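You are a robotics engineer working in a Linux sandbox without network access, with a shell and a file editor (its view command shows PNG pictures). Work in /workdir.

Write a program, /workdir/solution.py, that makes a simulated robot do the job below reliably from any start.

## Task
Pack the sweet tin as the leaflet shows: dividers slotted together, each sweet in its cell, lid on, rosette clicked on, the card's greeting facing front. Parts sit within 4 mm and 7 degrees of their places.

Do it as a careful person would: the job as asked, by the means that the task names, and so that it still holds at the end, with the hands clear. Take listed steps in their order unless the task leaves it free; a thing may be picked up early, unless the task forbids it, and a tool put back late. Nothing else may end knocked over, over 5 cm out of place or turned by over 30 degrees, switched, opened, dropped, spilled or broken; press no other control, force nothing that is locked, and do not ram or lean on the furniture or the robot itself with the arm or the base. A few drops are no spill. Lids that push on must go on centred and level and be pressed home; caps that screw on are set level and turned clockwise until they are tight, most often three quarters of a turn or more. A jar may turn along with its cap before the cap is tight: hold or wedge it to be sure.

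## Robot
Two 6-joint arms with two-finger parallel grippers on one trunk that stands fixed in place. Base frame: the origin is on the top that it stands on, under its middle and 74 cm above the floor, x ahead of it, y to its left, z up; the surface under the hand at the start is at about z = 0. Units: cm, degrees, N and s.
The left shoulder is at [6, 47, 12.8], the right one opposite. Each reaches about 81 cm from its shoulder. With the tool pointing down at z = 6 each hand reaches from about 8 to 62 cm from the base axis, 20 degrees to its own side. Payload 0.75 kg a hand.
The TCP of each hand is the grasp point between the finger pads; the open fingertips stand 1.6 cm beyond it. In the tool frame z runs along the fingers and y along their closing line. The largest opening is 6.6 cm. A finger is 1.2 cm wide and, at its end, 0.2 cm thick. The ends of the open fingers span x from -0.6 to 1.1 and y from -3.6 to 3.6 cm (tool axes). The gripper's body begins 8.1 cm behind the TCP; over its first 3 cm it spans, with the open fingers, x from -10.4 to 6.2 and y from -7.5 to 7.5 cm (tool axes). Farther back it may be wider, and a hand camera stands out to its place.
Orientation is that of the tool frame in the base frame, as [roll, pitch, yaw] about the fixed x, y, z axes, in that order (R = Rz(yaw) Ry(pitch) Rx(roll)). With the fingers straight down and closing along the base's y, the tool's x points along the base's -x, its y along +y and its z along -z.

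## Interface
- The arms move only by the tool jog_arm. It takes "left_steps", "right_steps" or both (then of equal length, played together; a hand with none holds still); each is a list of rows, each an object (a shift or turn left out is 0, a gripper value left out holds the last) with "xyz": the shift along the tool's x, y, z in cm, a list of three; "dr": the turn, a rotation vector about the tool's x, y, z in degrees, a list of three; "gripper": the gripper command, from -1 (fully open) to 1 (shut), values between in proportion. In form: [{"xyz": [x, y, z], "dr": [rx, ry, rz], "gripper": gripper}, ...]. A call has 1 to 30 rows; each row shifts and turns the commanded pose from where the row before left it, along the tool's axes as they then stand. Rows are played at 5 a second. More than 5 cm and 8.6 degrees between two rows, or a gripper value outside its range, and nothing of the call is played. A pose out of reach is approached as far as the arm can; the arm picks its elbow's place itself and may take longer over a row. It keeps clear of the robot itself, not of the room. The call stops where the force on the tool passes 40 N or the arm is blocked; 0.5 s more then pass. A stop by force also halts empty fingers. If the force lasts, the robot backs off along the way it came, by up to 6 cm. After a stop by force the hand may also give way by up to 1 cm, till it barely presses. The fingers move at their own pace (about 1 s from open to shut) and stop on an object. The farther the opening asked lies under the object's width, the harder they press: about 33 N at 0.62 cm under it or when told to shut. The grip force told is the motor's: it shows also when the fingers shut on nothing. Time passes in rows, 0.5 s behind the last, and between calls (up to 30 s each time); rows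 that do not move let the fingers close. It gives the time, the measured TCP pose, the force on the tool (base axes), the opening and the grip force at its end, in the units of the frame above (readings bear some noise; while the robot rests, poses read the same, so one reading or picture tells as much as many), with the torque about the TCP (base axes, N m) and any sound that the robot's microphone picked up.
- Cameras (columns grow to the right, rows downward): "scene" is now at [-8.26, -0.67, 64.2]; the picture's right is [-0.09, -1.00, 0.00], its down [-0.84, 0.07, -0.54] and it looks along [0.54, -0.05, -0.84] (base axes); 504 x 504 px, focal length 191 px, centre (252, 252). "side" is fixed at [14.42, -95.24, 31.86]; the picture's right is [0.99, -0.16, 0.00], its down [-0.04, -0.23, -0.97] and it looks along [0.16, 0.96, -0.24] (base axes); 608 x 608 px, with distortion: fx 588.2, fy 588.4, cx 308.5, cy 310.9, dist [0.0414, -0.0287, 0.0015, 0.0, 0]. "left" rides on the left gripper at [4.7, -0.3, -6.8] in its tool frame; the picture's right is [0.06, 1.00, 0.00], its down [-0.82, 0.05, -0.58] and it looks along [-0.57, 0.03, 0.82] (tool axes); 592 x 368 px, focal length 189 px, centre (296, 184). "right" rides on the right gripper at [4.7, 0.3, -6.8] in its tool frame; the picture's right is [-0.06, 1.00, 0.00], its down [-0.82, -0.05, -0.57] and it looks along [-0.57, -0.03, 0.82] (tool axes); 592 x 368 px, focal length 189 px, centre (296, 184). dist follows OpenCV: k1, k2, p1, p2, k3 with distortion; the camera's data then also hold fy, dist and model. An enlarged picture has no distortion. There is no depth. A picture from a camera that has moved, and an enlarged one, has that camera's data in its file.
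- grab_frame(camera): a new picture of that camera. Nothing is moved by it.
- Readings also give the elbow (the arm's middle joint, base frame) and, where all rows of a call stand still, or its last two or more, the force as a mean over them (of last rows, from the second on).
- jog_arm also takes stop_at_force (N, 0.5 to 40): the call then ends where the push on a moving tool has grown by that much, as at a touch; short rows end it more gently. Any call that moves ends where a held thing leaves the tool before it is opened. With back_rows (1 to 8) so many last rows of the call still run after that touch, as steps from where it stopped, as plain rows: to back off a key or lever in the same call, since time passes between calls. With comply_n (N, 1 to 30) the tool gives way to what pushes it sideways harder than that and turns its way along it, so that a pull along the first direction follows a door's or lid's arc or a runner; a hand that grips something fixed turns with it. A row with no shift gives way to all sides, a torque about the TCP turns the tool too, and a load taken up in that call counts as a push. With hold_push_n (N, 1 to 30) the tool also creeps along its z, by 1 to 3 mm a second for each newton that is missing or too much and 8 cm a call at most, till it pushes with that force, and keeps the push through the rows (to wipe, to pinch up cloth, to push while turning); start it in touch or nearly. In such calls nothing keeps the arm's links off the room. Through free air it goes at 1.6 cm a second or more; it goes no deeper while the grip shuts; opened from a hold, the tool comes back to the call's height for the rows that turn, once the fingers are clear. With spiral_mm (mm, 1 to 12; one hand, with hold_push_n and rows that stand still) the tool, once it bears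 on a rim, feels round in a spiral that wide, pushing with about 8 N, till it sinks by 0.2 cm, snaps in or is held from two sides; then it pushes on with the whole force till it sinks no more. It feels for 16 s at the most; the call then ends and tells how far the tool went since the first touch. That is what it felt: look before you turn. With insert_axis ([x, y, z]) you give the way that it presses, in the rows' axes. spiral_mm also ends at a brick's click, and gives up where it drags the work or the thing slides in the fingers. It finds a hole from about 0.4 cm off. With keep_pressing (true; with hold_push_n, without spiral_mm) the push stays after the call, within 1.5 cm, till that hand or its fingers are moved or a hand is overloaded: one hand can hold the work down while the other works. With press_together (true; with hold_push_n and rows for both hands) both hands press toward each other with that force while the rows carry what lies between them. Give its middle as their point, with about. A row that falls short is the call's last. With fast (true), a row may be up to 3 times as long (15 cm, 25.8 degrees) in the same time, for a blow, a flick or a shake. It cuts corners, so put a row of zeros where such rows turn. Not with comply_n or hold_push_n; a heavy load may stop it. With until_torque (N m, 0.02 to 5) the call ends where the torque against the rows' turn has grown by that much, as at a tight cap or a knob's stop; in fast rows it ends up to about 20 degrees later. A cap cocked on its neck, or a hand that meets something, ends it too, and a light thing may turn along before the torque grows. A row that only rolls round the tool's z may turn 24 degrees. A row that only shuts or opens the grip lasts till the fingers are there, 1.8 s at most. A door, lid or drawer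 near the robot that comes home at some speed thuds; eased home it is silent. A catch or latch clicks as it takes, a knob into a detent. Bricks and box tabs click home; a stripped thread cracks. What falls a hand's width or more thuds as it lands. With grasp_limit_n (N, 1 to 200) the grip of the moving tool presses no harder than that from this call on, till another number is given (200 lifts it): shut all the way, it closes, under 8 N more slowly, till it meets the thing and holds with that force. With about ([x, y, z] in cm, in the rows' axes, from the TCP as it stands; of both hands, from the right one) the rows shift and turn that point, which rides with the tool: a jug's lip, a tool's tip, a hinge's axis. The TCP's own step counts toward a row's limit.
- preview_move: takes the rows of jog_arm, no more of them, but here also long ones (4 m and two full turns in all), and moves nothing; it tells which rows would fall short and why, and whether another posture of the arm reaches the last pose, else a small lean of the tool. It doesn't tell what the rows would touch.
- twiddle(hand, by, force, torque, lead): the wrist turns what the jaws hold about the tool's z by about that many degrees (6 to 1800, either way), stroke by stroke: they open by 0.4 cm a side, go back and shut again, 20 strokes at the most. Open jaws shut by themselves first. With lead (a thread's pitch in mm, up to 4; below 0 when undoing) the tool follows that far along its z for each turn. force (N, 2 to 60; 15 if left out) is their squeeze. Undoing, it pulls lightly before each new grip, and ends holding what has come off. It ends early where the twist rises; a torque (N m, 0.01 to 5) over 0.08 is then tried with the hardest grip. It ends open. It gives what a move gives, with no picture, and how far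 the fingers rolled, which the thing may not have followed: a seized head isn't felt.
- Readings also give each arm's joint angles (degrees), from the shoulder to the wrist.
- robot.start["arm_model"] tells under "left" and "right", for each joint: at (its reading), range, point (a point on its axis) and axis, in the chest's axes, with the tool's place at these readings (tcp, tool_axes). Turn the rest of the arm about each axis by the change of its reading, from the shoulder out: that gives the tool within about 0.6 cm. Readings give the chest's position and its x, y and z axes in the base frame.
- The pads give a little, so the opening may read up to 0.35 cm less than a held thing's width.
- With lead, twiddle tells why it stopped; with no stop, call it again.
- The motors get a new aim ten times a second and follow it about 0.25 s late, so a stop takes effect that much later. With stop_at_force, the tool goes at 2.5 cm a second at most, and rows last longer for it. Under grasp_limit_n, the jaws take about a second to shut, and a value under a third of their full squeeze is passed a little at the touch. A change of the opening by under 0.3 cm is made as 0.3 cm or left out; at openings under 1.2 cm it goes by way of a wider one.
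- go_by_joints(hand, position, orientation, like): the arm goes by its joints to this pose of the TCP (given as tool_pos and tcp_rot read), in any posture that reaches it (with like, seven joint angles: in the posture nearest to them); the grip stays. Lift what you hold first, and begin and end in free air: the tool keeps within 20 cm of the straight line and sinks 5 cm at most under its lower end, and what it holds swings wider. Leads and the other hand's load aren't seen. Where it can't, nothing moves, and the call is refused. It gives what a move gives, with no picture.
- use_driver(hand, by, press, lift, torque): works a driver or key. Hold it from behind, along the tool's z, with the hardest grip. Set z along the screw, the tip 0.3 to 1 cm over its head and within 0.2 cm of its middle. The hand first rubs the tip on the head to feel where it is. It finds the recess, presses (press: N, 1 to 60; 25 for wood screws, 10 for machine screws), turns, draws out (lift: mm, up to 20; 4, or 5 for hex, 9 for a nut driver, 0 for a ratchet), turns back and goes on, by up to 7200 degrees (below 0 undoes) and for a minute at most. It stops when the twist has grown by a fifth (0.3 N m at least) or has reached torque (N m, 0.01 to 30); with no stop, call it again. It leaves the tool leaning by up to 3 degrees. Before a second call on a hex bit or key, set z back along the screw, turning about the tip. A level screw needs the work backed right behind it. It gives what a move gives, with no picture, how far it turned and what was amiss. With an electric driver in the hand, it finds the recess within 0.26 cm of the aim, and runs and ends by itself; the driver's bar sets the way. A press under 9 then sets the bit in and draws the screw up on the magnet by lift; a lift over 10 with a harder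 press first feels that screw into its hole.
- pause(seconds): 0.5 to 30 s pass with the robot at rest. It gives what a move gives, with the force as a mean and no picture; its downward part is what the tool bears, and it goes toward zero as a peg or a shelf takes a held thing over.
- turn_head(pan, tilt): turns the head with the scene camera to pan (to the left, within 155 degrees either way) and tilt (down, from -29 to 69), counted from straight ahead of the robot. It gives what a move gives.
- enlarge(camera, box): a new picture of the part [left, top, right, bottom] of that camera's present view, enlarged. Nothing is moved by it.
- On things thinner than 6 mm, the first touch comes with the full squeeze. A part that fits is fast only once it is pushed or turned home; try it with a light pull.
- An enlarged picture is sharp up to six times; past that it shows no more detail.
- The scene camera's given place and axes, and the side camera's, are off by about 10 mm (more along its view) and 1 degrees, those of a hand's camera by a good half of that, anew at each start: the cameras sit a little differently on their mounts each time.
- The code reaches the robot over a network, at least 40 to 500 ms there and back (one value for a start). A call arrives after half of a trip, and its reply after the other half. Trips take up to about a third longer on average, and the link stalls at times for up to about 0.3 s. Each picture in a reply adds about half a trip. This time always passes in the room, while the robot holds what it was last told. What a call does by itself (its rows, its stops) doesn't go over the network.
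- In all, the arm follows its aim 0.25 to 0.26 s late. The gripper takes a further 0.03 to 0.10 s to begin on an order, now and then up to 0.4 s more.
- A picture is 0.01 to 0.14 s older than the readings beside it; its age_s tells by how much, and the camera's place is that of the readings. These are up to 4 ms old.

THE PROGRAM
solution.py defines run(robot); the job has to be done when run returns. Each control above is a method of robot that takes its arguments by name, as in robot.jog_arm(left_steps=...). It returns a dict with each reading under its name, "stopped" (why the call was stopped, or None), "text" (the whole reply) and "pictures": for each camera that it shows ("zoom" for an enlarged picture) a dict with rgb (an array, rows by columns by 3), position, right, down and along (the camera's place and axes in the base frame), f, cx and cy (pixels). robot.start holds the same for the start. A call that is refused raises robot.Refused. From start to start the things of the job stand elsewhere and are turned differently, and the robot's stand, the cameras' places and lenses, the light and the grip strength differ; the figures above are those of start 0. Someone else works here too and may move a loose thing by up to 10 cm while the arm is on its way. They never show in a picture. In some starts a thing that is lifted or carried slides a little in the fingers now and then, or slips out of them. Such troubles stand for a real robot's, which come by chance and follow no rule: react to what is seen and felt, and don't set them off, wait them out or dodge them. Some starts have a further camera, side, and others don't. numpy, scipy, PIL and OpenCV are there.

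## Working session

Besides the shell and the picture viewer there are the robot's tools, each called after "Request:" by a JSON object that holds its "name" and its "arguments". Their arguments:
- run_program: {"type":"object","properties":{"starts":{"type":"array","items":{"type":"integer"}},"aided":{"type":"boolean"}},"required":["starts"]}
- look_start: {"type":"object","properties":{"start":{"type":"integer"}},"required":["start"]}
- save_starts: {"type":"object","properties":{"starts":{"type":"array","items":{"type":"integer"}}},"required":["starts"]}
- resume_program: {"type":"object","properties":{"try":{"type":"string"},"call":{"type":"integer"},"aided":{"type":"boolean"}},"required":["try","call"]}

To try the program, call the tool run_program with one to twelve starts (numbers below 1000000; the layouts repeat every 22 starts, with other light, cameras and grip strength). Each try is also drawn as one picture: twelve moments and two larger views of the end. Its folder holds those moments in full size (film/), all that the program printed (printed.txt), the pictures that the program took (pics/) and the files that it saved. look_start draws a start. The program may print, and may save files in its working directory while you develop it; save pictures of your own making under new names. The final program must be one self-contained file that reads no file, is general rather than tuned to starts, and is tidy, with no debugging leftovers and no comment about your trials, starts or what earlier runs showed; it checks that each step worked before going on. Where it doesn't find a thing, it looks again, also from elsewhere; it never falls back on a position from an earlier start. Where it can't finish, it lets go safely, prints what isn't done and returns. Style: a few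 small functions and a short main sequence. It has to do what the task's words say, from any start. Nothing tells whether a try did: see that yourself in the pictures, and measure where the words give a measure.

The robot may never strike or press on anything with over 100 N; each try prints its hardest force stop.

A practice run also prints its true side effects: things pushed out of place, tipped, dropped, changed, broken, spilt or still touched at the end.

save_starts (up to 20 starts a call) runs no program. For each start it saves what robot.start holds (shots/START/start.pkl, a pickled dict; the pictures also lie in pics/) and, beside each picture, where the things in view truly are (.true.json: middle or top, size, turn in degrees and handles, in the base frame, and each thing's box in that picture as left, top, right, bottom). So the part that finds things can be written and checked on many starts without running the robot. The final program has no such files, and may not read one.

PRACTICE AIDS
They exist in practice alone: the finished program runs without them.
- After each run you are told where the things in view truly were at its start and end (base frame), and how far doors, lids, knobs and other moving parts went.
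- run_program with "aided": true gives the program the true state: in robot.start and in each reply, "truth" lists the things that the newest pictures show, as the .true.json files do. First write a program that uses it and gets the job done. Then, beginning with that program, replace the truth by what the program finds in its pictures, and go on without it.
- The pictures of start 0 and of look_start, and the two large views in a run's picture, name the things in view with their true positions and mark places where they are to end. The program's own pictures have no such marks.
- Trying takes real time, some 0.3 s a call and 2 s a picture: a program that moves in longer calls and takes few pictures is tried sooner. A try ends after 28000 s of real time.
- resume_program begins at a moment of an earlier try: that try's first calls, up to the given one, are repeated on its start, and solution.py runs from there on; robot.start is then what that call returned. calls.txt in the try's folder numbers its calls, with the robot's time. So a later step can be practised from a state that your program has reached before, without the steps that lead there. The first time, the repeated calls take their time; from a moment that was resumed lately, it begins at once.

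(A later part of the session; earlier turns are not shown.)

```bash
cd /workdir; cat src/a_geometry.py src/b_arm.py
```

```text
from contextlib import suppress

import cv2
import numpy as np
from scipy.spatial.transform import Rotation

inv, norm = np.linalg.inv, np.linalg.norm


class Trouble(Exception):
    """A step did not work out."""


# ---------------------------------------------------------------- geometry (cm, degrees)

def pose(x=0., y=0., z=0., rx=0., ry=0., rz=0.):
    T = np.eye(4)
    T[:3, :3] = cv2.Rodrigues(np.radians([rx, ry, rz]).astype(float))[0]
    T[:3, 3] = x, y, z
    return T


def twist(T):
    return np.r_[T[:3, 3], Rotation.from_matrix(T[:3, :3]).as_rotvec(degrees=True)]


def frame(position, axes):
    return pose(*position, *Rotation.from_matrix(axes).as_rotvec(degrees=True))


def heading(T):
    return np.degrees(np.arctan2(T[1, 0], T[0, 0]))


def wrap(angle, period=360):
    return (angle + period / 2) % period - period / 2


def apply(T, points):
    return np.asarray(points, float) @ T[:3, :3].T + T[:3, 3]


def raised(T, height):
    return pose(z=height) @ T


def hand(x, y, z, yaw=0., tilt=0.):
    """Fingers down, camera looking toward yaw; a tilt swings the fingers to the camera's side."""
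    return pose(x, y, z, rz=yaw) @ pose(ry=180 + tilt)


def least_squares(residual, x, spread, scale, weights=1.):
    """Robust Gauss-Newton with a prior of that spread about zero; gives x and its information."""
    x = np.array(x, float)
    for _ in range(3):
        r = residual(x)
        J = np.stack([(residual(x + 1e-3 * e) - r) / 1e-3 for e in np.eye(len(x))], 1)
        weight = weights / (1 + (r / scale) ** 2) ** 2
        information = J.T @ (J * weight[:, None])
        x -= np.linalg.solve(information + np.diag(1 / spread ** 2), J.T @ (r * weight) + x / spread ** 2)
    return x, information


# ---------------------------------------------------------------- arms

JOINTS = [0, 1, 3, 4, 5, 6]
MOUNTS = {'left': pose(4.71, -0.28, -6.85, -28.088, -26.431, 83.65),
          'right': pose(4.71, 0.28, -6.85, -26.87, -28.525, 90.236)}
FULL_OPENING = 6.6


def row(step):
    return {'xyz': step[:3].tolist(), 'dr': step[3:].tolist()}


class Arm:
    """One arm: kinematics with learnt joint offsets, and moves that make up for joint friction."""

    def __init__(self, robot, side):
        self.robot, self.side, self.reply = robot, side, robot.start
        model, chest = robot.start['arm_model'][side], np.array(robot.start['chest position'])
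        self.zero = np.array(model['at'])[JOINTS]
        self.limits = np.array(model['range'])[JOINTS]
        self.pivots = np.array(model['point'])[JOINTS] + chest
        self.axes = np.array(model['axis'])[JOINTS]
        self.axes /= norm(self.axes, axis=1)[:, None]
        self.tool_at_zero = frame(model['tcp'] + chest, np.transpose(model['tool_axes']))
        self.shoulder, self.sign = self.pivots[1], np.sign(self.pivots[1, 1])
        self.base, self.offsets, self.mount = np.eye(4), np.zeros(6), MOUNTS[side]
        self.lag_trim, self.camera = np.zeros((3, 6)), Camera(robot, self)
        self.q, self.command, self.load = self.zero, None, None
        self.take(robot.start)
        self.last_held = 0., self.tool[:3, 3]
        self.camera_bias = (robot.start['pictures'][side]['position']
                            - (self.forward(self.q)[0] @ self.mount)[:3, 3])

    def forward(self, q):
        """Tool pose and Jacobian for joint angles q."""
        T, axes, pivots = np.eye(4), [], []
        for axis, pivot, turn in zip(self.axes, self.pivots, q - self.zero):
            axes.append(T[:3, :3] @ axis)
            pivots.append(apply(T, pivot))
            link = pose(0, 0, 0, *axis * turn)
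            link[:3, 3] = pivot - link[:3, :3] @ pivot
            T = T @ link
        T = T @ self.tool_at_zero
        return T, np.vstack([np.radians(np.cross(axes, T[:3, 3] - pivots)).T, np.transpose(axes)])

    def inverse(self, T, q):
        """Joint angles near q for the tool pose T; None where there are none."""
        for _ in range(25):
            now, J = self.forward(q)
            error = np.r_[T[:3, 3] - now[:3, 3], twist(T @ inv(now))[3:]]
            if abs(error).max() < 2e-3:
                return q
            step = np.linalg.solve(J.T @ J + 1e-5 * np.eye(6), J.T @ error)
            q = q + step * min(1, 20 / abs(step).max())
        return None

    def true_pose(self, q):
        return self.base @ self.forward(q + self.offsets)[0]

    @property
    def tool(self):
        return self.true_pose(self.q)

    def joints_for(self, T):
        """Joint readings that put the tool at T, with the elbow up; None if out of reach."""
        T = inv(self.base) @ T
        wrist = apply(T, [0, 0, -20]) - self.shoulder
        if norm(wrist) > 59.8:
            return None
        bearing = np.degrees(np.arctan2(wrist[1], wrist[0]))
        roll = wrap(heading(T @ pose(rz=90)) - 90 - bearing)
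        sense = np.sign(self.axes[0, 2])
        q = self.inverse(T, np.array([sense * bearing, 15, 70, 0, 95, -sense * roll]))
        if q is None:
            return None
        q = q - self.offsets
        q[5] = wrap(q[5])
        return q if (q > self.limits[:, 0] + 3).all() and (q < self.limits[:, 1] - 3).all() else None

    def effort(self, T):
        """How awkward the pose T is for this arm: about 0 at ease, 100 and more out of reach."""
        stretch = norm(apply(inv(self.base) @ T, [0, 0, -20]) - self.shoulder)
        out = T[:2, 3] - self.shoulder[:2]
        turn = abs(wrap(heading(T @ pose(rz=90)) - 90 - np.degrees(np.arctan2(out[1], out[0]))))
        return (100 * (stretch > 59.5 or turn > 165) + 0.5 * max(0, stretch - 56) + turn / 360
                + turn / 30 * (norm(out) < 19))

    def reaches(self, *poses):
        """Whether the hand, open as it is, can pass through these poses without meeting the robot itself."""
        goals = [self.joints_for(T) for T in poses]
        if any(q is None for q in goals):
            return False
        self.anchor()
        path = self.route(goals[0], 12) + goals[1:]
        commands = [self.command] + [self.forward(q + self.lag(q, np.zeros(6, int)))[0] for q in path]
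        rows = [row(twist(inv(A) @ B)) for A, B in zip(commands, commands[1:])]
        return 'fall short' not in self.robot.preview_move(**{self.side + '_steps': rows})['text']

    def lag(self, q, ways):
        """How far the command has to lead each joint that moves in its way (-1, 0 or 1)."""
        reach = norm(self.forward(q)[0][:2, 3] - self.shoulder[:2])
        sag = np.array([0, -0.35 - 0.021 * reach, -0.4, 0, 0, 0])
        friction = np.array([0.13, 0.5 + 0.011 * reach, 0.45, 0.2, 0.22, 0.2])
        trim = np.where(ways == 0, self.lag_trim[[1, -1]].mean(0), self.lag_trim[ways, range(6)])
        return sag + ways * friction + trim

    def take(self, reply):
        """Keeps the readings of a reply."""
        self.reply = reply
        read = frame(reply[self.side + '_tool_pos'],
                     Rotation.from_euler('xyz', reply[self.side + '_tcp_rot'], degrees=True).as_matrix())
        coarse = np.array(reply[self.side + '_joint angles'])[JOINTS]
        fine = self.inverse(read, coarse)
        self.q = coarse if fine is None else fine
        self.opening = reply[self.side + '_grip_width']

    def jog(self, rows, **options):
        self.take(self.robot.jog_arm(**{self.side + '_steps': rows}, **options))
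        stopped = self.reply['stopped']
        if self.load is not None:
            self.last_held = self.reply['time'], self.tool[:3, 3]
        if stopped or 'out of reach' in self.reply['text']:
            self.command = None
            if stopped and 'left the tool' in stopped:
                self.load = None
            raise Trouble('the %s arm fell short: %s' % (self.side, stopped or 'out of reach'))

    def anchor(self):
        """Where the commanded pose is not known, commands the one at which the hand rests."""
        if self.command is not None:
            return
        T = self.forward(self.q + self.lag(self.q, np.zeros(6, int)))[0]
        angles = Rotation.from_matrix(T[:3, :3]).as_euler('xyz', degrees=True)
        self.take(self.robot.go_by_joints(hand=self.side, position=T[:3, 3].tolist(), orientation=angles.tolist(),
                                          like=list(self.reply[self.side + '_joint angles'])))
        self.command = T

    def play(self, path):
        """Runs through these joint angles and leaves no joint pulling; gives each joint's last way."""
        self.anchor()
        ways, mark, commands = np.zeros(6, int), self.q, []
        for q in path:
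            moved = abs(q - mark) > 0.025
            ways, mark = np.where(moved, np.sign(q - mark), ways).astype(int), np.where(moved, q, mark)
            commands.append(self.forward(q + self.lag(q, ways))[0])
        commands += commands[-1:] * 3 + [self.forward(path[-1] + self.lag(path[-1], 0 * ways))[0]]
        rows = []
        for T in commands:
            step = twist(inv(self.command) @ T)
            parts = int(max(norm(step[:3]) / 4.9, norm(step[3:]) / 8.4)) + 1
            for k in range(parts, 0, -1):
                part = twist(inv(self.command) @ T) / k
                rows.append(row(part))
                self.command = self.command @ pose(*part)
        for first in range(0, len(rows), 30):
            self.jog(rows[first:first + 30])
        return ways

    def route(self, goal, pace):
        """Joint angles along a sweep round the shoulder to goal, at most pace cm a row."""
        ends = [self.true_pose(q)[:3, 3] - self.shoulder for q in (self.q, goal)]
        polar = np.array([[norm(p[:2]), np.arctan2(p[1], p[0]), p[2]] for p in ends])
        rows = int(1.3 * max(norm(ends[1] - ends[0]) / pace, abs(goal - self.q)[3:].max() / 2 / pace)) + 1
        path = []
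        for t in np.arange(1, rows) / rows:
            t -= 0.3 * np.sin(2 * np.pi * t) / (2 * np.pi)
            q = self.q + t * (goal - self.q)
            radius, bearing, height = polar[0] + t * (polar[1] - polar[0])
            T = self.true_pose(q)
            T[:3, 3] = self.shoulder + [radius * np.cos(bearing), radius * np.sin(bearing), height]
            exact = self.inverse(inv(self.base) @ T, q + self.offsets)
            path.append(q if exact is None else exact - self.offsets)
        return path + [goal]

    def move(self, T, pace=4., within=None, tries=5):
        """Goes to T; with within (cm), in free air, corrects until it is that near."""
        goal = self.joints_for(T)
        if goal is None:
            raise Trouble('the %s hand cannot reach %s' % (self.side, T[:3, 3].round(1)))
        ways = self.play(self.route(goal, pace))
        for _ in range(tries if within else 0):
            self.lag_trim[ways, range(6)] += np.clip(0.5 * (goal - self.q), -0.2, 0.2)
            miss = twist(inv(T) @ self.tool)
            if max(norm(miss[:3]), norm(miss[3:]) / 5) < within:
                break
            ways = self.play([goal])
        if norm((self.tool - T)[:3, 3]) > 1.5:
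            self.command = None
            raise Trouble('something is in the way of the %s hand' % self.side)

    def rise(self, height, pace=1.):
        """Goes straight up, also where the commanded pose is not known."""
        if self.command is None:
            rows = int(height / pace) + 1
            self.jog([row(np.r_[self.tool[2, :3] * (height + 0.5) / rows, 0, 0, 0])] * rows)
        else:
            self.move(raised(self.tool, height), pace)

    def press(self, force, **options):
        """Pushes straight down with that force."""
        self.command = None
        self.take(self.robot.jog_arm(**{self.side + '_steps': [{}] * 15}, hold_push_n=force, **options))

    def travel(self, T, height):
        """Goes to T with the TCP at least that high on the way, and gently if it holds something."""
        if self.tool[2, 3] < height - 0.5 and norm((self.tool - T)[:2, 3]) > 2:
            self.rise(height - self.tool[2, 3], 2.)
        self.move(T, 4. if self.load is None else 2.)

    def park(self):
        T = hand(28, 36 * self.sign, 22 if self.load is None else 12, -20 * self.sign)
        if norm((self.tool - T)[:3, 3]) > 4:
            self.travel(T, 8)

    def grip(self, opening, force=200):
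        """Sets the opening (0 shuts on whatever is between the fingers) and gives what it reads."""
        if opening == 0 or abs(opening - self.opening) > 0.15:
            self.jog([{'gripper': float(1 - 2 * opening / FULL_OPENING)}, {}], grasp_limit_n=force)
        return self.opening
```

```bash
cd /workdir; cat src/f_bench.py
```

```text
# ---------------------------------------------------------------- the bench

TABLE = (29, 2), (27, 52)


def apart(thing, A, B):
    """How far any corner of the thing moves between two poses."""
    corners = box(*np.outer(thing.extent, [-0.5, 0.5]) * thing.oblong, [0, thing.height])
    return norm(apply(A, corners) - apply(B, corners), axis=1).max()


def those(kind, things):
    return [(thing, T) for thing, T in things if isinstance(thing, kind)]


class Bench:
    """The robot, its last survey of the table, and the tin with what has gone into it."""

    def __init__(self, robot):
        self.robot, self.scene = robot, Camera(robot)
        self.arms = Arm(robot, 'left'), Arm(robot, 'right')
        self.views, self.loose, self.tried = [], {}, []
        self.tin, self.ready, self.packed, self.errand = None, False, [], None

    @property
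    def closed(self):
        return any(thing is LID for thing, _ in self.packed)

    def contents(self, tin=None):
        return [(thing, (self.tin if tin is None else tin) @ place) for thing, place in self.packed]

    def looks(self, tin, others=()):
        """What the tin is known by just now, and the bodies that hide parts of that."""
        if self.closed:
            return CLOSED_TIN, bodies([*others, *those(Rosette, self.contents(tin))])
        if those(Lid, others):
            return GLAZED_TIN, bodies(others)
        return Tin(Grid(those(Divider, self.packed))), bodies([*others, *those(Sweet, self.contents(tin))])

    def park(self, but=None):
        for arm in self.arms:
            if arm is not but:
                arm.park()

    def survey(self):
        """Pictures the table from the head in enlarged tiles, with the arms out of the way."""
        self.park()
        self.scene.look()
        self.views = [self.scene.zoom(box([x, x + 29], [y, y + 38], [0, 4])) for x in (2, 29) for y in (-53, -17, 19)]
        self.loose = {}

    def find(self, thing):
        """Where such things stand outside the tin, going by the last survey."""
        if thing not in self.loose:
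            if not self.views:
                self.survey()
            spread, self.loose[thing] = (1, 1, 0.2, 0, 0, 8 * thing.oblong), []
            for guess in search(self.views, thing, *TABLE, [(self.tin, np.add(LID.extent, 1))], most=10):
                fit = Fit(self.views, thing, guess, spread, 1.2)
                if thing.label is not None:
                    fit = Fit(self.views, thing, right_way_round(self.views, thing, fit.pose), spread, 0.4)
                if (fit.quality > 0.7 and thing.stands(self.views, fit.pose) and not self.holds(fit.pose)
                        and all(norm((fit.pose - T)[:2, 3]) > 2 for T in self.loose[thing])):
                    self.loose[thing].append(fit.pose)
        return self.loose[thing]

    def clutter(self):
        """The points of the table between the trays that something other than the tin covers."""
        points, _ = colour_map([], None, (25, 0), (18, 24), 0, 0.2)
        rgb = np.max([view.colours(view.pixels(points)) for view in self.views], 0)
        tint = cv2.blur(rgb / (rgb[..., 1:2] + 1), (3, 3))
        own = np.min([TIN.beyond(apply(inv(self.tin), points - [behind, 0, 0])) for behind in (0, 2.5)], 0) < 0.2
        taken = (abs(tint - np.median(tint[~own], 0)).max(-1) > 0.08) & ~own
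        return points[cv2.morphologyEx(taken.astype(np.uint8), cv2.MORPH_OPEN, np.ones((5, 5))) > 0]

    def wariness(self, T):
        """A cost for taking hold at the tool pose T where much the same has been tried in this step."""
        return 0.3 * sum(norm(twist(inv(tool) @ T) / [2, 2, 1, 8, 8, 25]) < 1 for tool in self.tried)

    def holds(self, T):
        """Whether the pose T lies in or over the tin."""
        return TIN.beyond((inv(self.tin) @ T)[:3, 3]) < 0

    def locate_tin(self):
        """Finds the tin with the head's camera and levels that camera by it; gives the picture."""
        self.park()
        wide = self.scene.look()
        for guess in search([wide], CLOSED_TIN if self.closed else TIN, *TABLE, cell=0.3, most=3):
            if self.tin is not None and abs(wrap(heading(guess) - heading(self.tin))) > 90:
                guess = guess @ pose(rz=180)
            if not self.packed:
                self.scene.balance(wide, guess)
            view, (shell, covers) = self.scene.zoom_on(TIN, guess, 3), self.looks(guess)
            fit = best_fit([view], shell, guess, FREE, 1.5, covers, enough=0.7, also=2 * box([-1, 0, 1], [-1, 0, 1], [0]))
            if fit.quality > 0.7:
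                self.tin = on_table(fit.pose)
                self.scene.levelling = self.tin @ inv(fit.pose) @ self.scene.levelling
                view.place = self.tin @ inv(fit.pose) @ view.place
                return view
        raise Trouble('the tin is not to be seen')

    def sight_tin(self, views, others=()):
        """The tin's pose as a hand's camera has it, with those other things before it."""
        shell, covers = self.looks(self.tin, others)
        fit = Fit(views, shell, self.tin, (0.3, 0.3, 0.1, 0.3, 0.3, 0.7), 1., covers)
        if min(fit.shares) < 0.33:
            raise Trouble('the tin is not where it was')
        self.tin = on_table(fit.pose)
        return fit.pose


# ---------------------------------------------------------------- taking and putting

class Errand:
    """A thing's way from its source to its goal (in the tin's frame), the arm and its grasp on the thing."""

    def __init__(self, thing, source, goal, arm, grasp):
        self.thing, self.source, self.goal, self.arm, self.grasp = thing, source, goal, arm, grasp
        self.arrived = False


def crowding(tool, fingers, things):
    """A cost that grows as the fingers, with the tool at that pose, come near those things."""
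    gap = min(thing.distance(apply(inv(T) @ tool, fingers)).min() for thing, T in things)
    return 15 * max(0, 0.35 - gap) ** 2


def plan(bench, thing, sources, place):
    """The easiest errand from one of the sources to the place in the tin."""
    inside = [(TIN, bench.tin), *bench.contents()]
    around = inside + [(sweet, T) for sweet in SWEETS.values() if isinstance(thing, Sweet) for T in bench.find(sweet)]

    def rank(arm, grasp, poses, opening, things):
        fingers, ranked = Fingers(opening).sweep(thing.width), []
        for T in poses:
            cost = arm.effort(raised(T @ grasp, thing.heights[0])) + bench.wariness(T @ grasp)
            if cost < 100:
                near = [(other, P) for other, P in things if other is TIN or 1 < norm((P - T)[:2, 3]) < 14]
                ranked.append((cost + crowding(T @ grasp, fingers, near), T))
        return sorted(ranked, key=lambda entry: entry[0])[:3]

    options = []
    for arm in bench.arms:
        for grasp in thing.grasps:
            picks = rank(arm, grasp, [T @ pose(rz=turn) for T in sources for turn in thing.turns], thing.opening, around)
            puts = rank(arm, grasp, [bench.tin @ place @ pose(rz=turn) for turn in thing.turns],
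                        thing.width + thing.release, inside)
            slant_and_height = norm(grasp[:2, 2]) + 2 * apply(grasp, PADS)[2]
            options += [(a + b + slant_and_height, arm, T, grasp, P) for a, T in picks for b, P in puts]
    for cost, arm, T, grasp, P in sorted(options, key=lambda option: option[0])[:24]:
        bench.park(but=arm)
        arm.grip(thing.opening)
        if all(arm.reaches(raised(Q @ grasp, thing.heights[0]), Q @ grasp) for Q in (T, P)):
            print('plan', thing.name, arm.side, round(cost, 2), twist(T), twist(P), twist(pose(ry=180) @ grasp)[3:])  #D
            bench.tried.append(T @ grasp)
            return Errand(thing, T, inv(bench.tin) @ P, arm, grasp)
    raise Trouble('no hand can bring the %s to its place' % thing.name if sources else 'no %s is to be seen' % thing.name)


def centred(thing, held):
    """The pose in the hand that a thing takes on as the pads close on it."""
    if thing.width == thing.extent[1] and thing.oblong:
        twisted = np.degrees(np.cross(held[:3, 1] * np.sign(held[1, 1]), [0, 1, 0]))
        held = pose(*PADS, *twisted) @ inv(pose(*PADS)) @ held
    return pose(y=-held[1, 3]) @ held


def take(bench, arm, thing, T, grasp):
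    """Steers the hand down to the thing by sight and grips it."""
    bench.park(but=arm)
    arm.grip(thing.opening)
    in_tin = inv(bench.tin) @ T

    def sight(T, slack=1.5, sag=0.3):
        if thing.lookout is not None and bench.holds(T):
            return bench.sight_tin([arm.camera.look()], [(thing, T)]) @ in_tin
        fit = best_fit(arm.camera.study(thing, T), thing, T, (1, 1, sag, 0, 0, 4 * thing.oblong), slack)
        if fit.quality < 0.6 or fit.seen < 20:
            raise Trouble('the %s is not where it was' % thing.name)
        return fit.pose

    clear = thing.height - apply(grasp, [0, 0, 1.6])[2] + 0.7
    arm.travel(raised(T @ grasp, clear + 2.5), 9)
    for height in (clear, 0):
        for _ in range(4):
            before, T = T, sight(T)
            if height or apart(thing, before, T) < 0.4:
                break
            arm.move(raised(T @ grasp, clear), 2., 0.15)
        arm.move(raised(T @ grasp, height), 2. if height else 0.7, 0.15)
    T = sight(T, 0.6, 0.03 if thing is CARD else 0.3)
    if norm((T @ grasp - arm.tool)[:3, 3]) > 0.8:
        raise Trouble('the %s is not between the fingers' % thing.name)
    width = arm.grip(0, thing.squeeze)
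    print('took', thing.name, width, twist(inv(T @ grasp) @ arm.tool).round(2))  #D
    if not thing.width - 0.4 < width < thing.width + 0.3:
        raise Trouble('the fingers did not close on the %s' % thing.name)
    arm.load = centred(thing, inv(arm.tool) @ T)


def let_go(arm, gap):
    """Opens the fingers by that much and draws them up."""
    arm.load = None
    arm.grip(min(arm.opening + gap, FULL_OPENING))
    arm.rise(4.)


def carry(bench, errand):
    """Draws the thing up from where it stood and brings it over its goal."""
    arm, thing = errand.arm, errand.thing
    top = max(T[2, 3] + other.height for other, T in [(CARD, pose(z=TRAY)), *bench.contents()])
    arm.rise(2., 0.7)
    arm.travel(raised(bench.tin @ errand.goal, thing.heights[0] + 0.4) @ inv(arm.load),
               top + 1.3 + (arm.tool - arm.tool @ arm.load)[2, 3])


def sight_load(arm, thing, views, covers):
    """How the thing sits in the hand; as before, if that is not to be made out."""
    fit = best_fit(views, thing, arm.tool @ arm.load, thing.play, 0.8, covers, apply(inv(arm.load), PADS), 0.6)
    return inv(arm.tool) @ fit.pose if fit.quality > 0.4 and fit.seen > 40 else arm.load


def line_up(bench, errand, nudge):
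    """Lowers the held thing in stages, lining it up by sight at each; gives its goal in the room.

    A divider is measured only above the rim, as the walls shade its ends farther down."""
    arm, thing, stage = errand.arm, errand.thing, 0
    for _ in range(12):
        views = arm.camera.study(thing, arm.tool @ arm.load)
        tin = bench.sight_tin(views[:1], [(thing, arm.tool @ arm.load)])
        if stage == 0 or not isinstance(thing, Divider):
            arm.load = sight_load(arm, thing, views, bodies(bench.contents(tin)) * thing.blends_in)
        goal = tin @ errand.goal @ pose(y=nudge)
        print('stage', stage, 'miss', twist(inv(raised(goal, thing.heights[stage])) @ arm.tool @ arm.load), 'held', twist(pose(ry=180) @ arm.load))  #D
        stage += apart(thing, arm.tool @ arm.load, raised(goal, thing.heights[stage])) < 2 * thing.tolerance
        if stage == len(thing.heights):
            return goal
        arm.move(raised(goal, thing.heights[stage]) @ inv(arm.load), 0.6, 0.7 * thing.tolerance)
    raise Trouble('the %s does not line up' % thing.name)


def goes_in(errand, goal):
    """Lowers the lined-up thing the rest of the way, unless it catches on something."""
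    arm, thing = errand.arm, errand.thing
    top, bottom = thing.heights[-1], thing.drop
    for height in np.linspace(top, bottom, int((top - bottom) / 1.7) + 2)[1:]:
        T = raised(goal, height) @ inv(arm.load)
        arm.move(T, 0.6)
        print('down', twist(inv(goal) @ arm.tool @ arm.load), arm.reply[arm.side + '_ft_force'])  #D
        if not thing.push and (arm.tool - T)[2, 3] > 0.5:
            arm.rise(2.5, 0.7)
            return False
        if not thing.push and norm((arm.tool - T)[:3, 3]) > thing.tolerance:
            arm.move(T, 0.6, 0.7 * thing.tolerance, 3)
    if thing.push:
        arm.press(thing.push, **({'spiral_mm': thing.spiral} if thing.spiral else {}))
        print('pressed', twist(inv(goal) @ arm.tool @ arm.load), arm.reply[arm.side + '_ft_force'], said(arm))  #D
        arm.anchor()
    return True


def put(bench, errand):
    """Sets the held thing in its place, presses it home if it is a tight fit, and lets go."""
    arm, thing = errand.arm, errand.thing
    carry(bench, errand)
    errand.arrived = True
    if not any(goes_in(errand, line_up(bench, errand, nudge)) for nudge in (0, 0.2, -0.2)):
        raise Trouble('the %s does not go in' % thing.name)
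    let_go(arm, thing.release)


def inspect(bench, errand):
    """The pose in the tin's frame at which the thing has come to rest; None if it is not by its goal."""
    arm, thing, goal = errand.arm, errand.thing, bench.tin @ errand.goal
    if thing.lookout is None:
        lookout = raised(goal @ errand.grasp, 5.)
    else:
        lookout = min((goal @ pose(rz=turn) @ thing.lookout for turn in (0, 180)), key=arm.effort)
        arm.grip(FULL_OPENING)
    if norm(twist(inv(lookout) @ arm.tool)) > 4:
        arm.move(lookout)
    views = arm.camera.study(thing, goal)
    tin = bench.tin if thing is LID else bench.sight_tin(views[:1], [(thing, goal)])
    covers = bodies(bench.contents(tin)) * thing.blends_in
    fit = best_fit(views, thing, tin @ errand.goal, thing.rest, 1., covers, enough=0.75, also=thing.hitches)
    print('inspect', thing.name, round(fit.quality, 2), fit.shares, twist(inv(tin @ errand.goal) @ fit.pose))  #D
    found = right_way_round(views, thing, fit.pose) if thing is CARD else fit.pose
    return inv(tin) @ found if max(fit.shares) > 0.4 and thing.stands(views, found) else None
```

```bash
cd /workdir; cat src/fb_strays.py src/g_job.py
```

```text
# ---------------------------------------------------------------- sweets that have tumbled

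def tipped(T):
    return np.degrees(np.arccos(np.clip(T[2, 2], -1, 1)))


def slanted_grasps(arm, middle):
    """Tool poses within the arm's reach, from all round and at any slant, that have that point between the pads."""
    poses = [pose(*middle) @ pinch(0, 0, yaw, tilt) for yaw in range(0, 360, 15) for tilt in (-35, -20, 0, 15, 28)]
    return [T for T in poses if arm.effort(T) + arm.effort(raised(T, 6)) < 100]


def look_round(bench, arm, spot):
    """Close pictures of a spot from three sides."""
    bench.park(but=arm)
    arm.grip(FULL_OPENING)
    bearing, views = np.degrees(np.arctan2(*(spot - arm.shoulder)[1::-1])), []
    for turn in (-100, 0, 100):
        stations = [pose(*spot[:2], rz=bearing + turn) @ hand(-back, 0, 11, 0, tilt) for back, tilt in ((5, 0), (3, -15))]
        for T in filter(arm.reaches, stations):
            arm.travel(T, 11)
            arm.camera.look()
            views.append(arm.camera.zoom(spot + box([-4, 4], [-4, 4], [0])))
            break
    return views


def find_stray(bench, sweet):
    """The nearer arm and the lie of such a sweet that is neither packed nor standing free; None if none shows."""
    known = bench.find(sweet) + [T for other, T in bench.contents() if other is sweet]
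    last = max(bench.arms, key=lambda arm: arm.last_held[0]).last_held[1]
    patches = search(bench.views, sweet, *TABLE, [(T, (4, 4)) for T in known], most=12, least=0.05)
    patches = [T for T in patches if T[0, 3] < max(45, last[0] + 6)][:7]
    lies = [lie([bench.scene.zoom_on(sweet, T)], sweet, apply(T, [0, 0, 2.5]), known) for T in patches]
    print('patches', *['%s %d %.1f;' % (L[:3, 3].round(1), tipped(L), score) for L, score in lies if score > 0.5])  #D
    for L, score in sorted(lies, key=lambda entry: 0.15 * norm(entry[0][:2, 3] - last[:2]) - entry[1])[:3]:
        arm = min(bench.arms, key=lambda arm: norm(L[:3, 3] - arm.shoulder))
        views = look_round(bench, arm, L[:3, 3]) if score > 1 else []
        if views:
            L, score = lie(views, sweet, L[:3, 3], known)
            print('stray', sweet.name, len(views), L[:3, 3], tipped(L).round(), L[:3, 2], score.round(1))  #D
            if score > 3.5:
                return arm, L
    return None, None


def stand_up(bench, arm, sweet, L, spot):
    """Takes a sweet that lies at L and sets it on a free spot, as nearly upright as the wrist can turn it."""
    things = [(TIN, bench.tin), *bench.contents(), *((other, T) for other in SWEETS.values() for T in bench.loose[other])]
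    fingers, options = Fingers(sweet.opening - 0.2).sweep(sweet.width), []
    downs = slanted_grasps(arm, spot)
    for T in slanted_grasps(arm, L[:3, 3]):
        down = min(downs, key=lambda D: tipped(D @ inv(T) @ L) / 40 + arm.effort(D))
        cost = tipped(down @ inv(T) @ L) / 40 + abs(T[:3, 1] @ L[:3, 2]) + arm.effort(T) + bench.wariness(T)
        options += [(cost + 0.5 * up + 2 * crowding(raised(T, up), fingers, things), raised(T, up), down) for up in (0, 0.5, 1.1)]
    arm.grip(sweet.opening - 0.2)
    for cost, T, down in sorted(options, key=lambda option: option[0])[:12]:
        if arm.reaches(raised(T, 6), T, raised(T, 6), raised(down, 6), down):
            break
    else:
        raise Trouble('no hand can get at the tumbled %s' % sweet.name)
    print('stand up', round(cost, 2), twist(pose(ry=180) @ T)[3:], apply(T, PADS) - L[:3, 3], tipped(down @ inv(T) @ L).round(), spot)  #D
    bench.tried.append(T)
    arm.move(raised(T, 9.5 - T[2, 3] + 1))
    arm.move(raised(T, 3.5), 2., 0.15)
    arm.move(T, 0.7, 0.2)
    try:
        if arm.grip(0, sweet.squeeze) < 2.8:
            raise Trouble('the fingers did not close on the tumbled %s' % sweet.name)
        arm.load = centred(sweet, inv(arm.tool) @ L)
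        print('took stray', arm.opening, twist(inv(T) @ arm.tool))  #D
        down = raised(down, 0.15 - apply(down @ arm.load, sweet.skin()[0])[:, 2].min())
        arm.rise(10 - arm.tool[2, 3], 1.)
        arm.move(raised(down, 10 - down[2, 3]), 2.)
        arm.move(down, 1., 0.2)
    finally:
        let_go(arm, 1.2)


def recover(bench, sweet):
    """Looks for such a sweet that has gone astray, and stands it up if need be; False if none shows."""
    for other in SWEETS.values():
        bench.find(other)
    taken = np.vstack([bench.clutter(), apply(bench.tin, box(np.arange(-11.3, 12), np.arange(-8.5, 9), [0]))])
    arm, L = find_stray(bench, sweet)
    if L is None:
        return False
    if tipped(L) < 18 and L[2, 3] < 3.6:
        T = pose(*L[:2, 3], TIN.floor if bench.holds(L) else TRAY)
        bench.loose[sweet].append(T)
        return True
    spots = box([32, 35, 38], np.arange(-9, 16, 1.5), [sweet.middle])
    room = np.minimum(norm(spots[:, None, :2] - taken[:, :2], axis=-1).min(1), 7)
    stand_up(bench, arm, sweet, L, spots[np.argmax(room - 0.1 * norm(spots - arm.shoulder, axis=1))])
    bench.survey()
    return True


# ---------------------------------------------------------------- getting ready

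FAR_STATIONS = [(-12, 8, 14, -50, 0), (-8, 8, 13, -90, 0), (-10, 14, 12, -60, 0)]
STATIONS = [(0, 6, 12, -90, 0), (2, 12, 15, -100, -10), (-4, 5, 11, 0, 0), (0, -2, 12, 60, 20), (6, 6, 11, -160, 10),
            (0, 18, 13, -80, 0)]


def calibrate(bench, arm, stations):
    """Learns the arm's camera mount and joint offsets by looking at the tin from stations; gives the views."""
    (x, y), s, mounts, sightings, views = bench.tin[:2, 3], arm.sign, [], [], []
    bench.park(but=arm)
    arm.grip(FULL_OPENING)
    for dx, dy, z, yaw, tilt in stations:
        T = hand(x + dx, y + dy * s, z, yaw * s, tilt)
        if arm.reaches(T):
            arm.travel(T, 9)
            view = arm.camera.look()
            views.append(view)
            mounts += [mount for mount in [fit_mount(arm, view)] if mount is not None]
            fit = Fit([view], TIN, bench.tin, FREE, 1.5 if sightings else 3.)
            if mounts and fit.quality > 0.6:
                arm.camera.balance(view, fit.pose)
                sightings.append((arm.q, inv(view.place) @ fit.pose, fit.doubt))
                view.place = bench.tin @ inv(fit.pose) @ view.place
                misses = fit_joint_offsets(arm, np.median(mounts, 0), bench.tin, sightings)
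    if len(sightings) < 0.6 * len(views) or not views or np.std(misses) > 2.5:
        raise Trouble('the %s hand does not see the tin where it should be' % arm.side)
    print('calibrated', arm.side, len(sightings), np.std(misses).round(2), arm.offsets.round(2), twist(arm.base).round(2), len(mounts), np.median(mounts, 0), np.ptp(mounts, axis=0)[:3])  #D
    return views


def find_berth(bench):
    """A free place for the tin, square to the robot, where both hands reach all over it."""
    taken, quarters = bench.clutter(), round(heading(bench.tin) / 90)
    places = [pose(20 if quarters % 2 else 22, y, rz=90 * quarters) for y in np.arange(-8, 10, 0.2)]
    return max(places, key=lambda T: TIN.beyond(apply(inv(T), taken)).min(initial=1.) - 0.05 * abs(T[1, 3] - 2 * (quarters % 2 == 0)))


def wall_grasp(bench, goal):
    """A free hand and its grasp on a wall of the tin, by which it can slide the tin to goal."""
    walls = [pose(rz=90 * k) @ pose(x=(TIN.extent[k % 2] - TIN.wall) / 2) for k in range(4)]
    grasps = [wall @ hand(0, 0, TIN.height + 0.4, yaw) for wall in walls for yaw in (-90, 90)]
    options = [(arm.effort(bench.tin @ G) + arm.effort(goal @ G) + 0.1 * (bench.tin @ G)[0, 3], arm, G)
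               for arm in bench.arms if arm.load is None for G in grasps]
    for cost, arm, grasp in sorted(options, key=lambda option: option[0]):
        arm.grip(TIN.opening)
        if cost < 100 and arm.reaches(raised(bench.tin @ grasp, 4), bench.tin @ grasp, goal @ grasp):
            return arm, grasp
    return None, None


def draw_tin_near(bench):
    """Where the tin stands off its berth, a free hand takes it by a wall and slides it there."""
    goal = find_berth(bench)
    print('tin', twist(bench.tin), 'berth', twist(goal))  #D
    if bench.closed or apart(TIN, bench.tin, goal) < 3:
        return
    arm, grasp = wall_grasp(bench, goal)
    if arm is None:
        return
    if not bench.ready:
        calibrate(bench, arm, FAR_STATIONS)
    take(bench, arm, TIN, bench.tin, grasp)
    arm.load, start = None, on_table(arm.tool @ inv(grasp))
    for share in (0.3, 0.65, 1):
        arm.move(start @ pose(*share * twist(inv(start) @ goal)) @ grasp, 1.5, 0.3 if share == 1 else None)
    let_go(arm, TIN.opening)
    bench.locate_tin()


def get_ready(bench):
    """Brings the tin within reach, tunes both arms by it and finds its front."""
    bench.robot.turn_head(pan=0, tilt=58)
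    bench.locate_tin()
    bench.survey()
    draw_tin_near(bench)
    before = bench.tin
    views = [view for arm in bench.arms for view in calibrate(bench, arm, STATIONS)] + [bench.locate_tin()]
    if apart(TIN, before, bench.tin) > 0.5:
        raise Trouble('the tin has moved')
    bench.tin, bench.ready = right_way_round(views, TIN, bench.tin), True
    print('ready', twist(bench.tin))  #D


# ---------------------------------------------------------------- the job

CHART = ['RGWR', 'YRYG', 'WYGW']
FILLING = ([(LONG, pose(0, y, TIN.floor)) for y in (2.75, -2.75)]
           + [(SHORT, pose(x, 0, TIN.floor, rz=90)) for x in (-5.5, 5.5, 0)]
           + [(sweet, pose(5.5 * c - 8.25, 5.5 - 5.5 * r, TIN.floor))
              for letter, sweet in SWEETS.items() for r in range(3) for c in range(4) if CHART[r][c] == letter])
STEPS = FILLING + [(LID, pose(z=LID.seat)), (ROSETTE, pose(z=LID.seat + LID.knob)),
                   (CARD, pose(0, LID.slot, LID.seat + LID.plate))]


def remaining(bench, steps=STEPS):
    return [(thing, place) for thing, place in steps if all(norm((place - P)[:3, 3]) > 0.1 for _, P in bench.packed)]


def seated(thing, goal, found):
    miss = twist(inv(goal) @ found)
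    return norm(miss[:2]) < thing.leeway and miss[2] < 0.35 and norm(miss[3:]) < 4


def sources(bench, thing):
    """Where to fetch such a thing from; one that has strayed into the tin comes first."""
    needed = sum(other is thing for other, _ in remaining(bench))
    if len(bench.find(thing)) < needed:
        bench.survey()
    for _ in range(4):
        if len(bench.find(thing)) >= needed or not isinstance(thing, Sweet) or not recover(bench, thing):
            break
    found = bench.find(thing)
    if len(found) < needed and bench.errand and bench.errand.arrived:
        raise Trouble('a %s has gone astray' % thing.name)
    return [T for T in found if bench.holds(T)] or found


def install(bench, thing, place):
    """Brings one thing to its place, going on from wherever an earlier go was broken off."""
    for _ in range(4):
        errand = bench.errand
        if errand is None or errand.arm.load is None:
            found = inspect(bench, errand) if errand and errand.arrived else None
            if found is not None and seated(thing, errand.goal, found):
                bench.packed.append((thing, errand.goal))
                bench.errand, bench.tried = None, []
                return
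            errand = bench.errand = plan(bench, thing, sources(bench, thing) if found is None else [bench.tin @ found], place)
            errand.arrived = found is not None
            bench.loose[thing] = [T for T in bench.find(thing) if norm((T - errand.source)[:2, 3]) > 1]
            bench.views = []
            take(bench, errand.arm, thing, errand.source, errand.grasp)
        put(bench, errand)
    raise Trouble('the %s does not sit right' % thing.name)


def recheck(bench):
    """Looks over the filled tin, and takes the sweets off the record that no longer sit in their places."""
    view = bench.locate_tin()
    for sweet, goal in those(Sweet, bench.packed):
        found = Fit([view], sweet, bench.tin @ goal, sweet.rest, 0.8).pose
        print('recheck', sweet.name, sweet.stands([view], found), twist(inv(bench.tin @ goal) @ found)[:3])  #D
        if not (sweet.stands([view], found) and seated(sweet, bench.tin @ goal, found)):
            found = inspect(bench, plan(bench, sweet, [bench.tin @ goal], goal))
            if found is None or not seated(sweet, goal, found):
                bench.packed = [(thing, place) for thing, place in bench.packed if place is not goal]


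def put_back(bench):
    """Sets down what a hand still holds where it was taken from."""
    errand = bench.errand
    if errand and errand.arm.load is not None:
        arm, T = errand.arm, errand.source @ inv(errand.arm.load)
        arm.travel(raised(T, 6), 9)
        with suppress(Trouble):
            arm.move(T, 0.6)
        let_go(arm, errand.thing.release)


def draw_back(bench):
    """Takes both hands up and out of the way; a hand that holds something keeps it."""
    for arm in bench.arms:
        if arm.tool[2, 3] < 12:
            if arm.load is None:
                arm.grip(min(arm.opening + 0.8, FULL_OPENING))
            arm.rise(12 - arm.tool[2, 3])
    bench.park()


def persist(bench, step, *details):
    """Does a step; after any trouble, draws back, takes stock and tries again."""
    for go in range(8):
        try:
            if go:
                draw_back(bench)
            if go and bench.ready:
                with suppress(Trouble):
                    bench.locate_tin()
                bench.survey()
                draw_tin_near(bench)
            return step(bench, *details)
        except (Trouble, bench.robot.Refused) as error:
            print('TROUBLE', error)  #D
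            trouble = error
    raise Trouble(trouble)


def pack(bench, steps):
    for thing, place in remaining(bench, steps):
        persist(bench, install, thing, place)


def run(robot):
    bench = Bench(robot)
    try:
        persist(bench, get_ready)
        pack(bench, FILLING)
        persist(bench, recheck)
        pack(bench, STEPS)
    except Trouble as trouble:
        print('Not done, as %s: %s' % (trouble, ', '.join(thing.name for thing, _ in remaining(bench))))
    for step in (put_back, draw_back, draw_back):
        with suppress(Trouble, robot.Refused):
            step(bench)


def said(arm):  #D
    return [l for l in arm.reply['text'].split('\n') if not l.startswith(('left_', 'right_', 'time', 'chest', 'head'))]  #D
```

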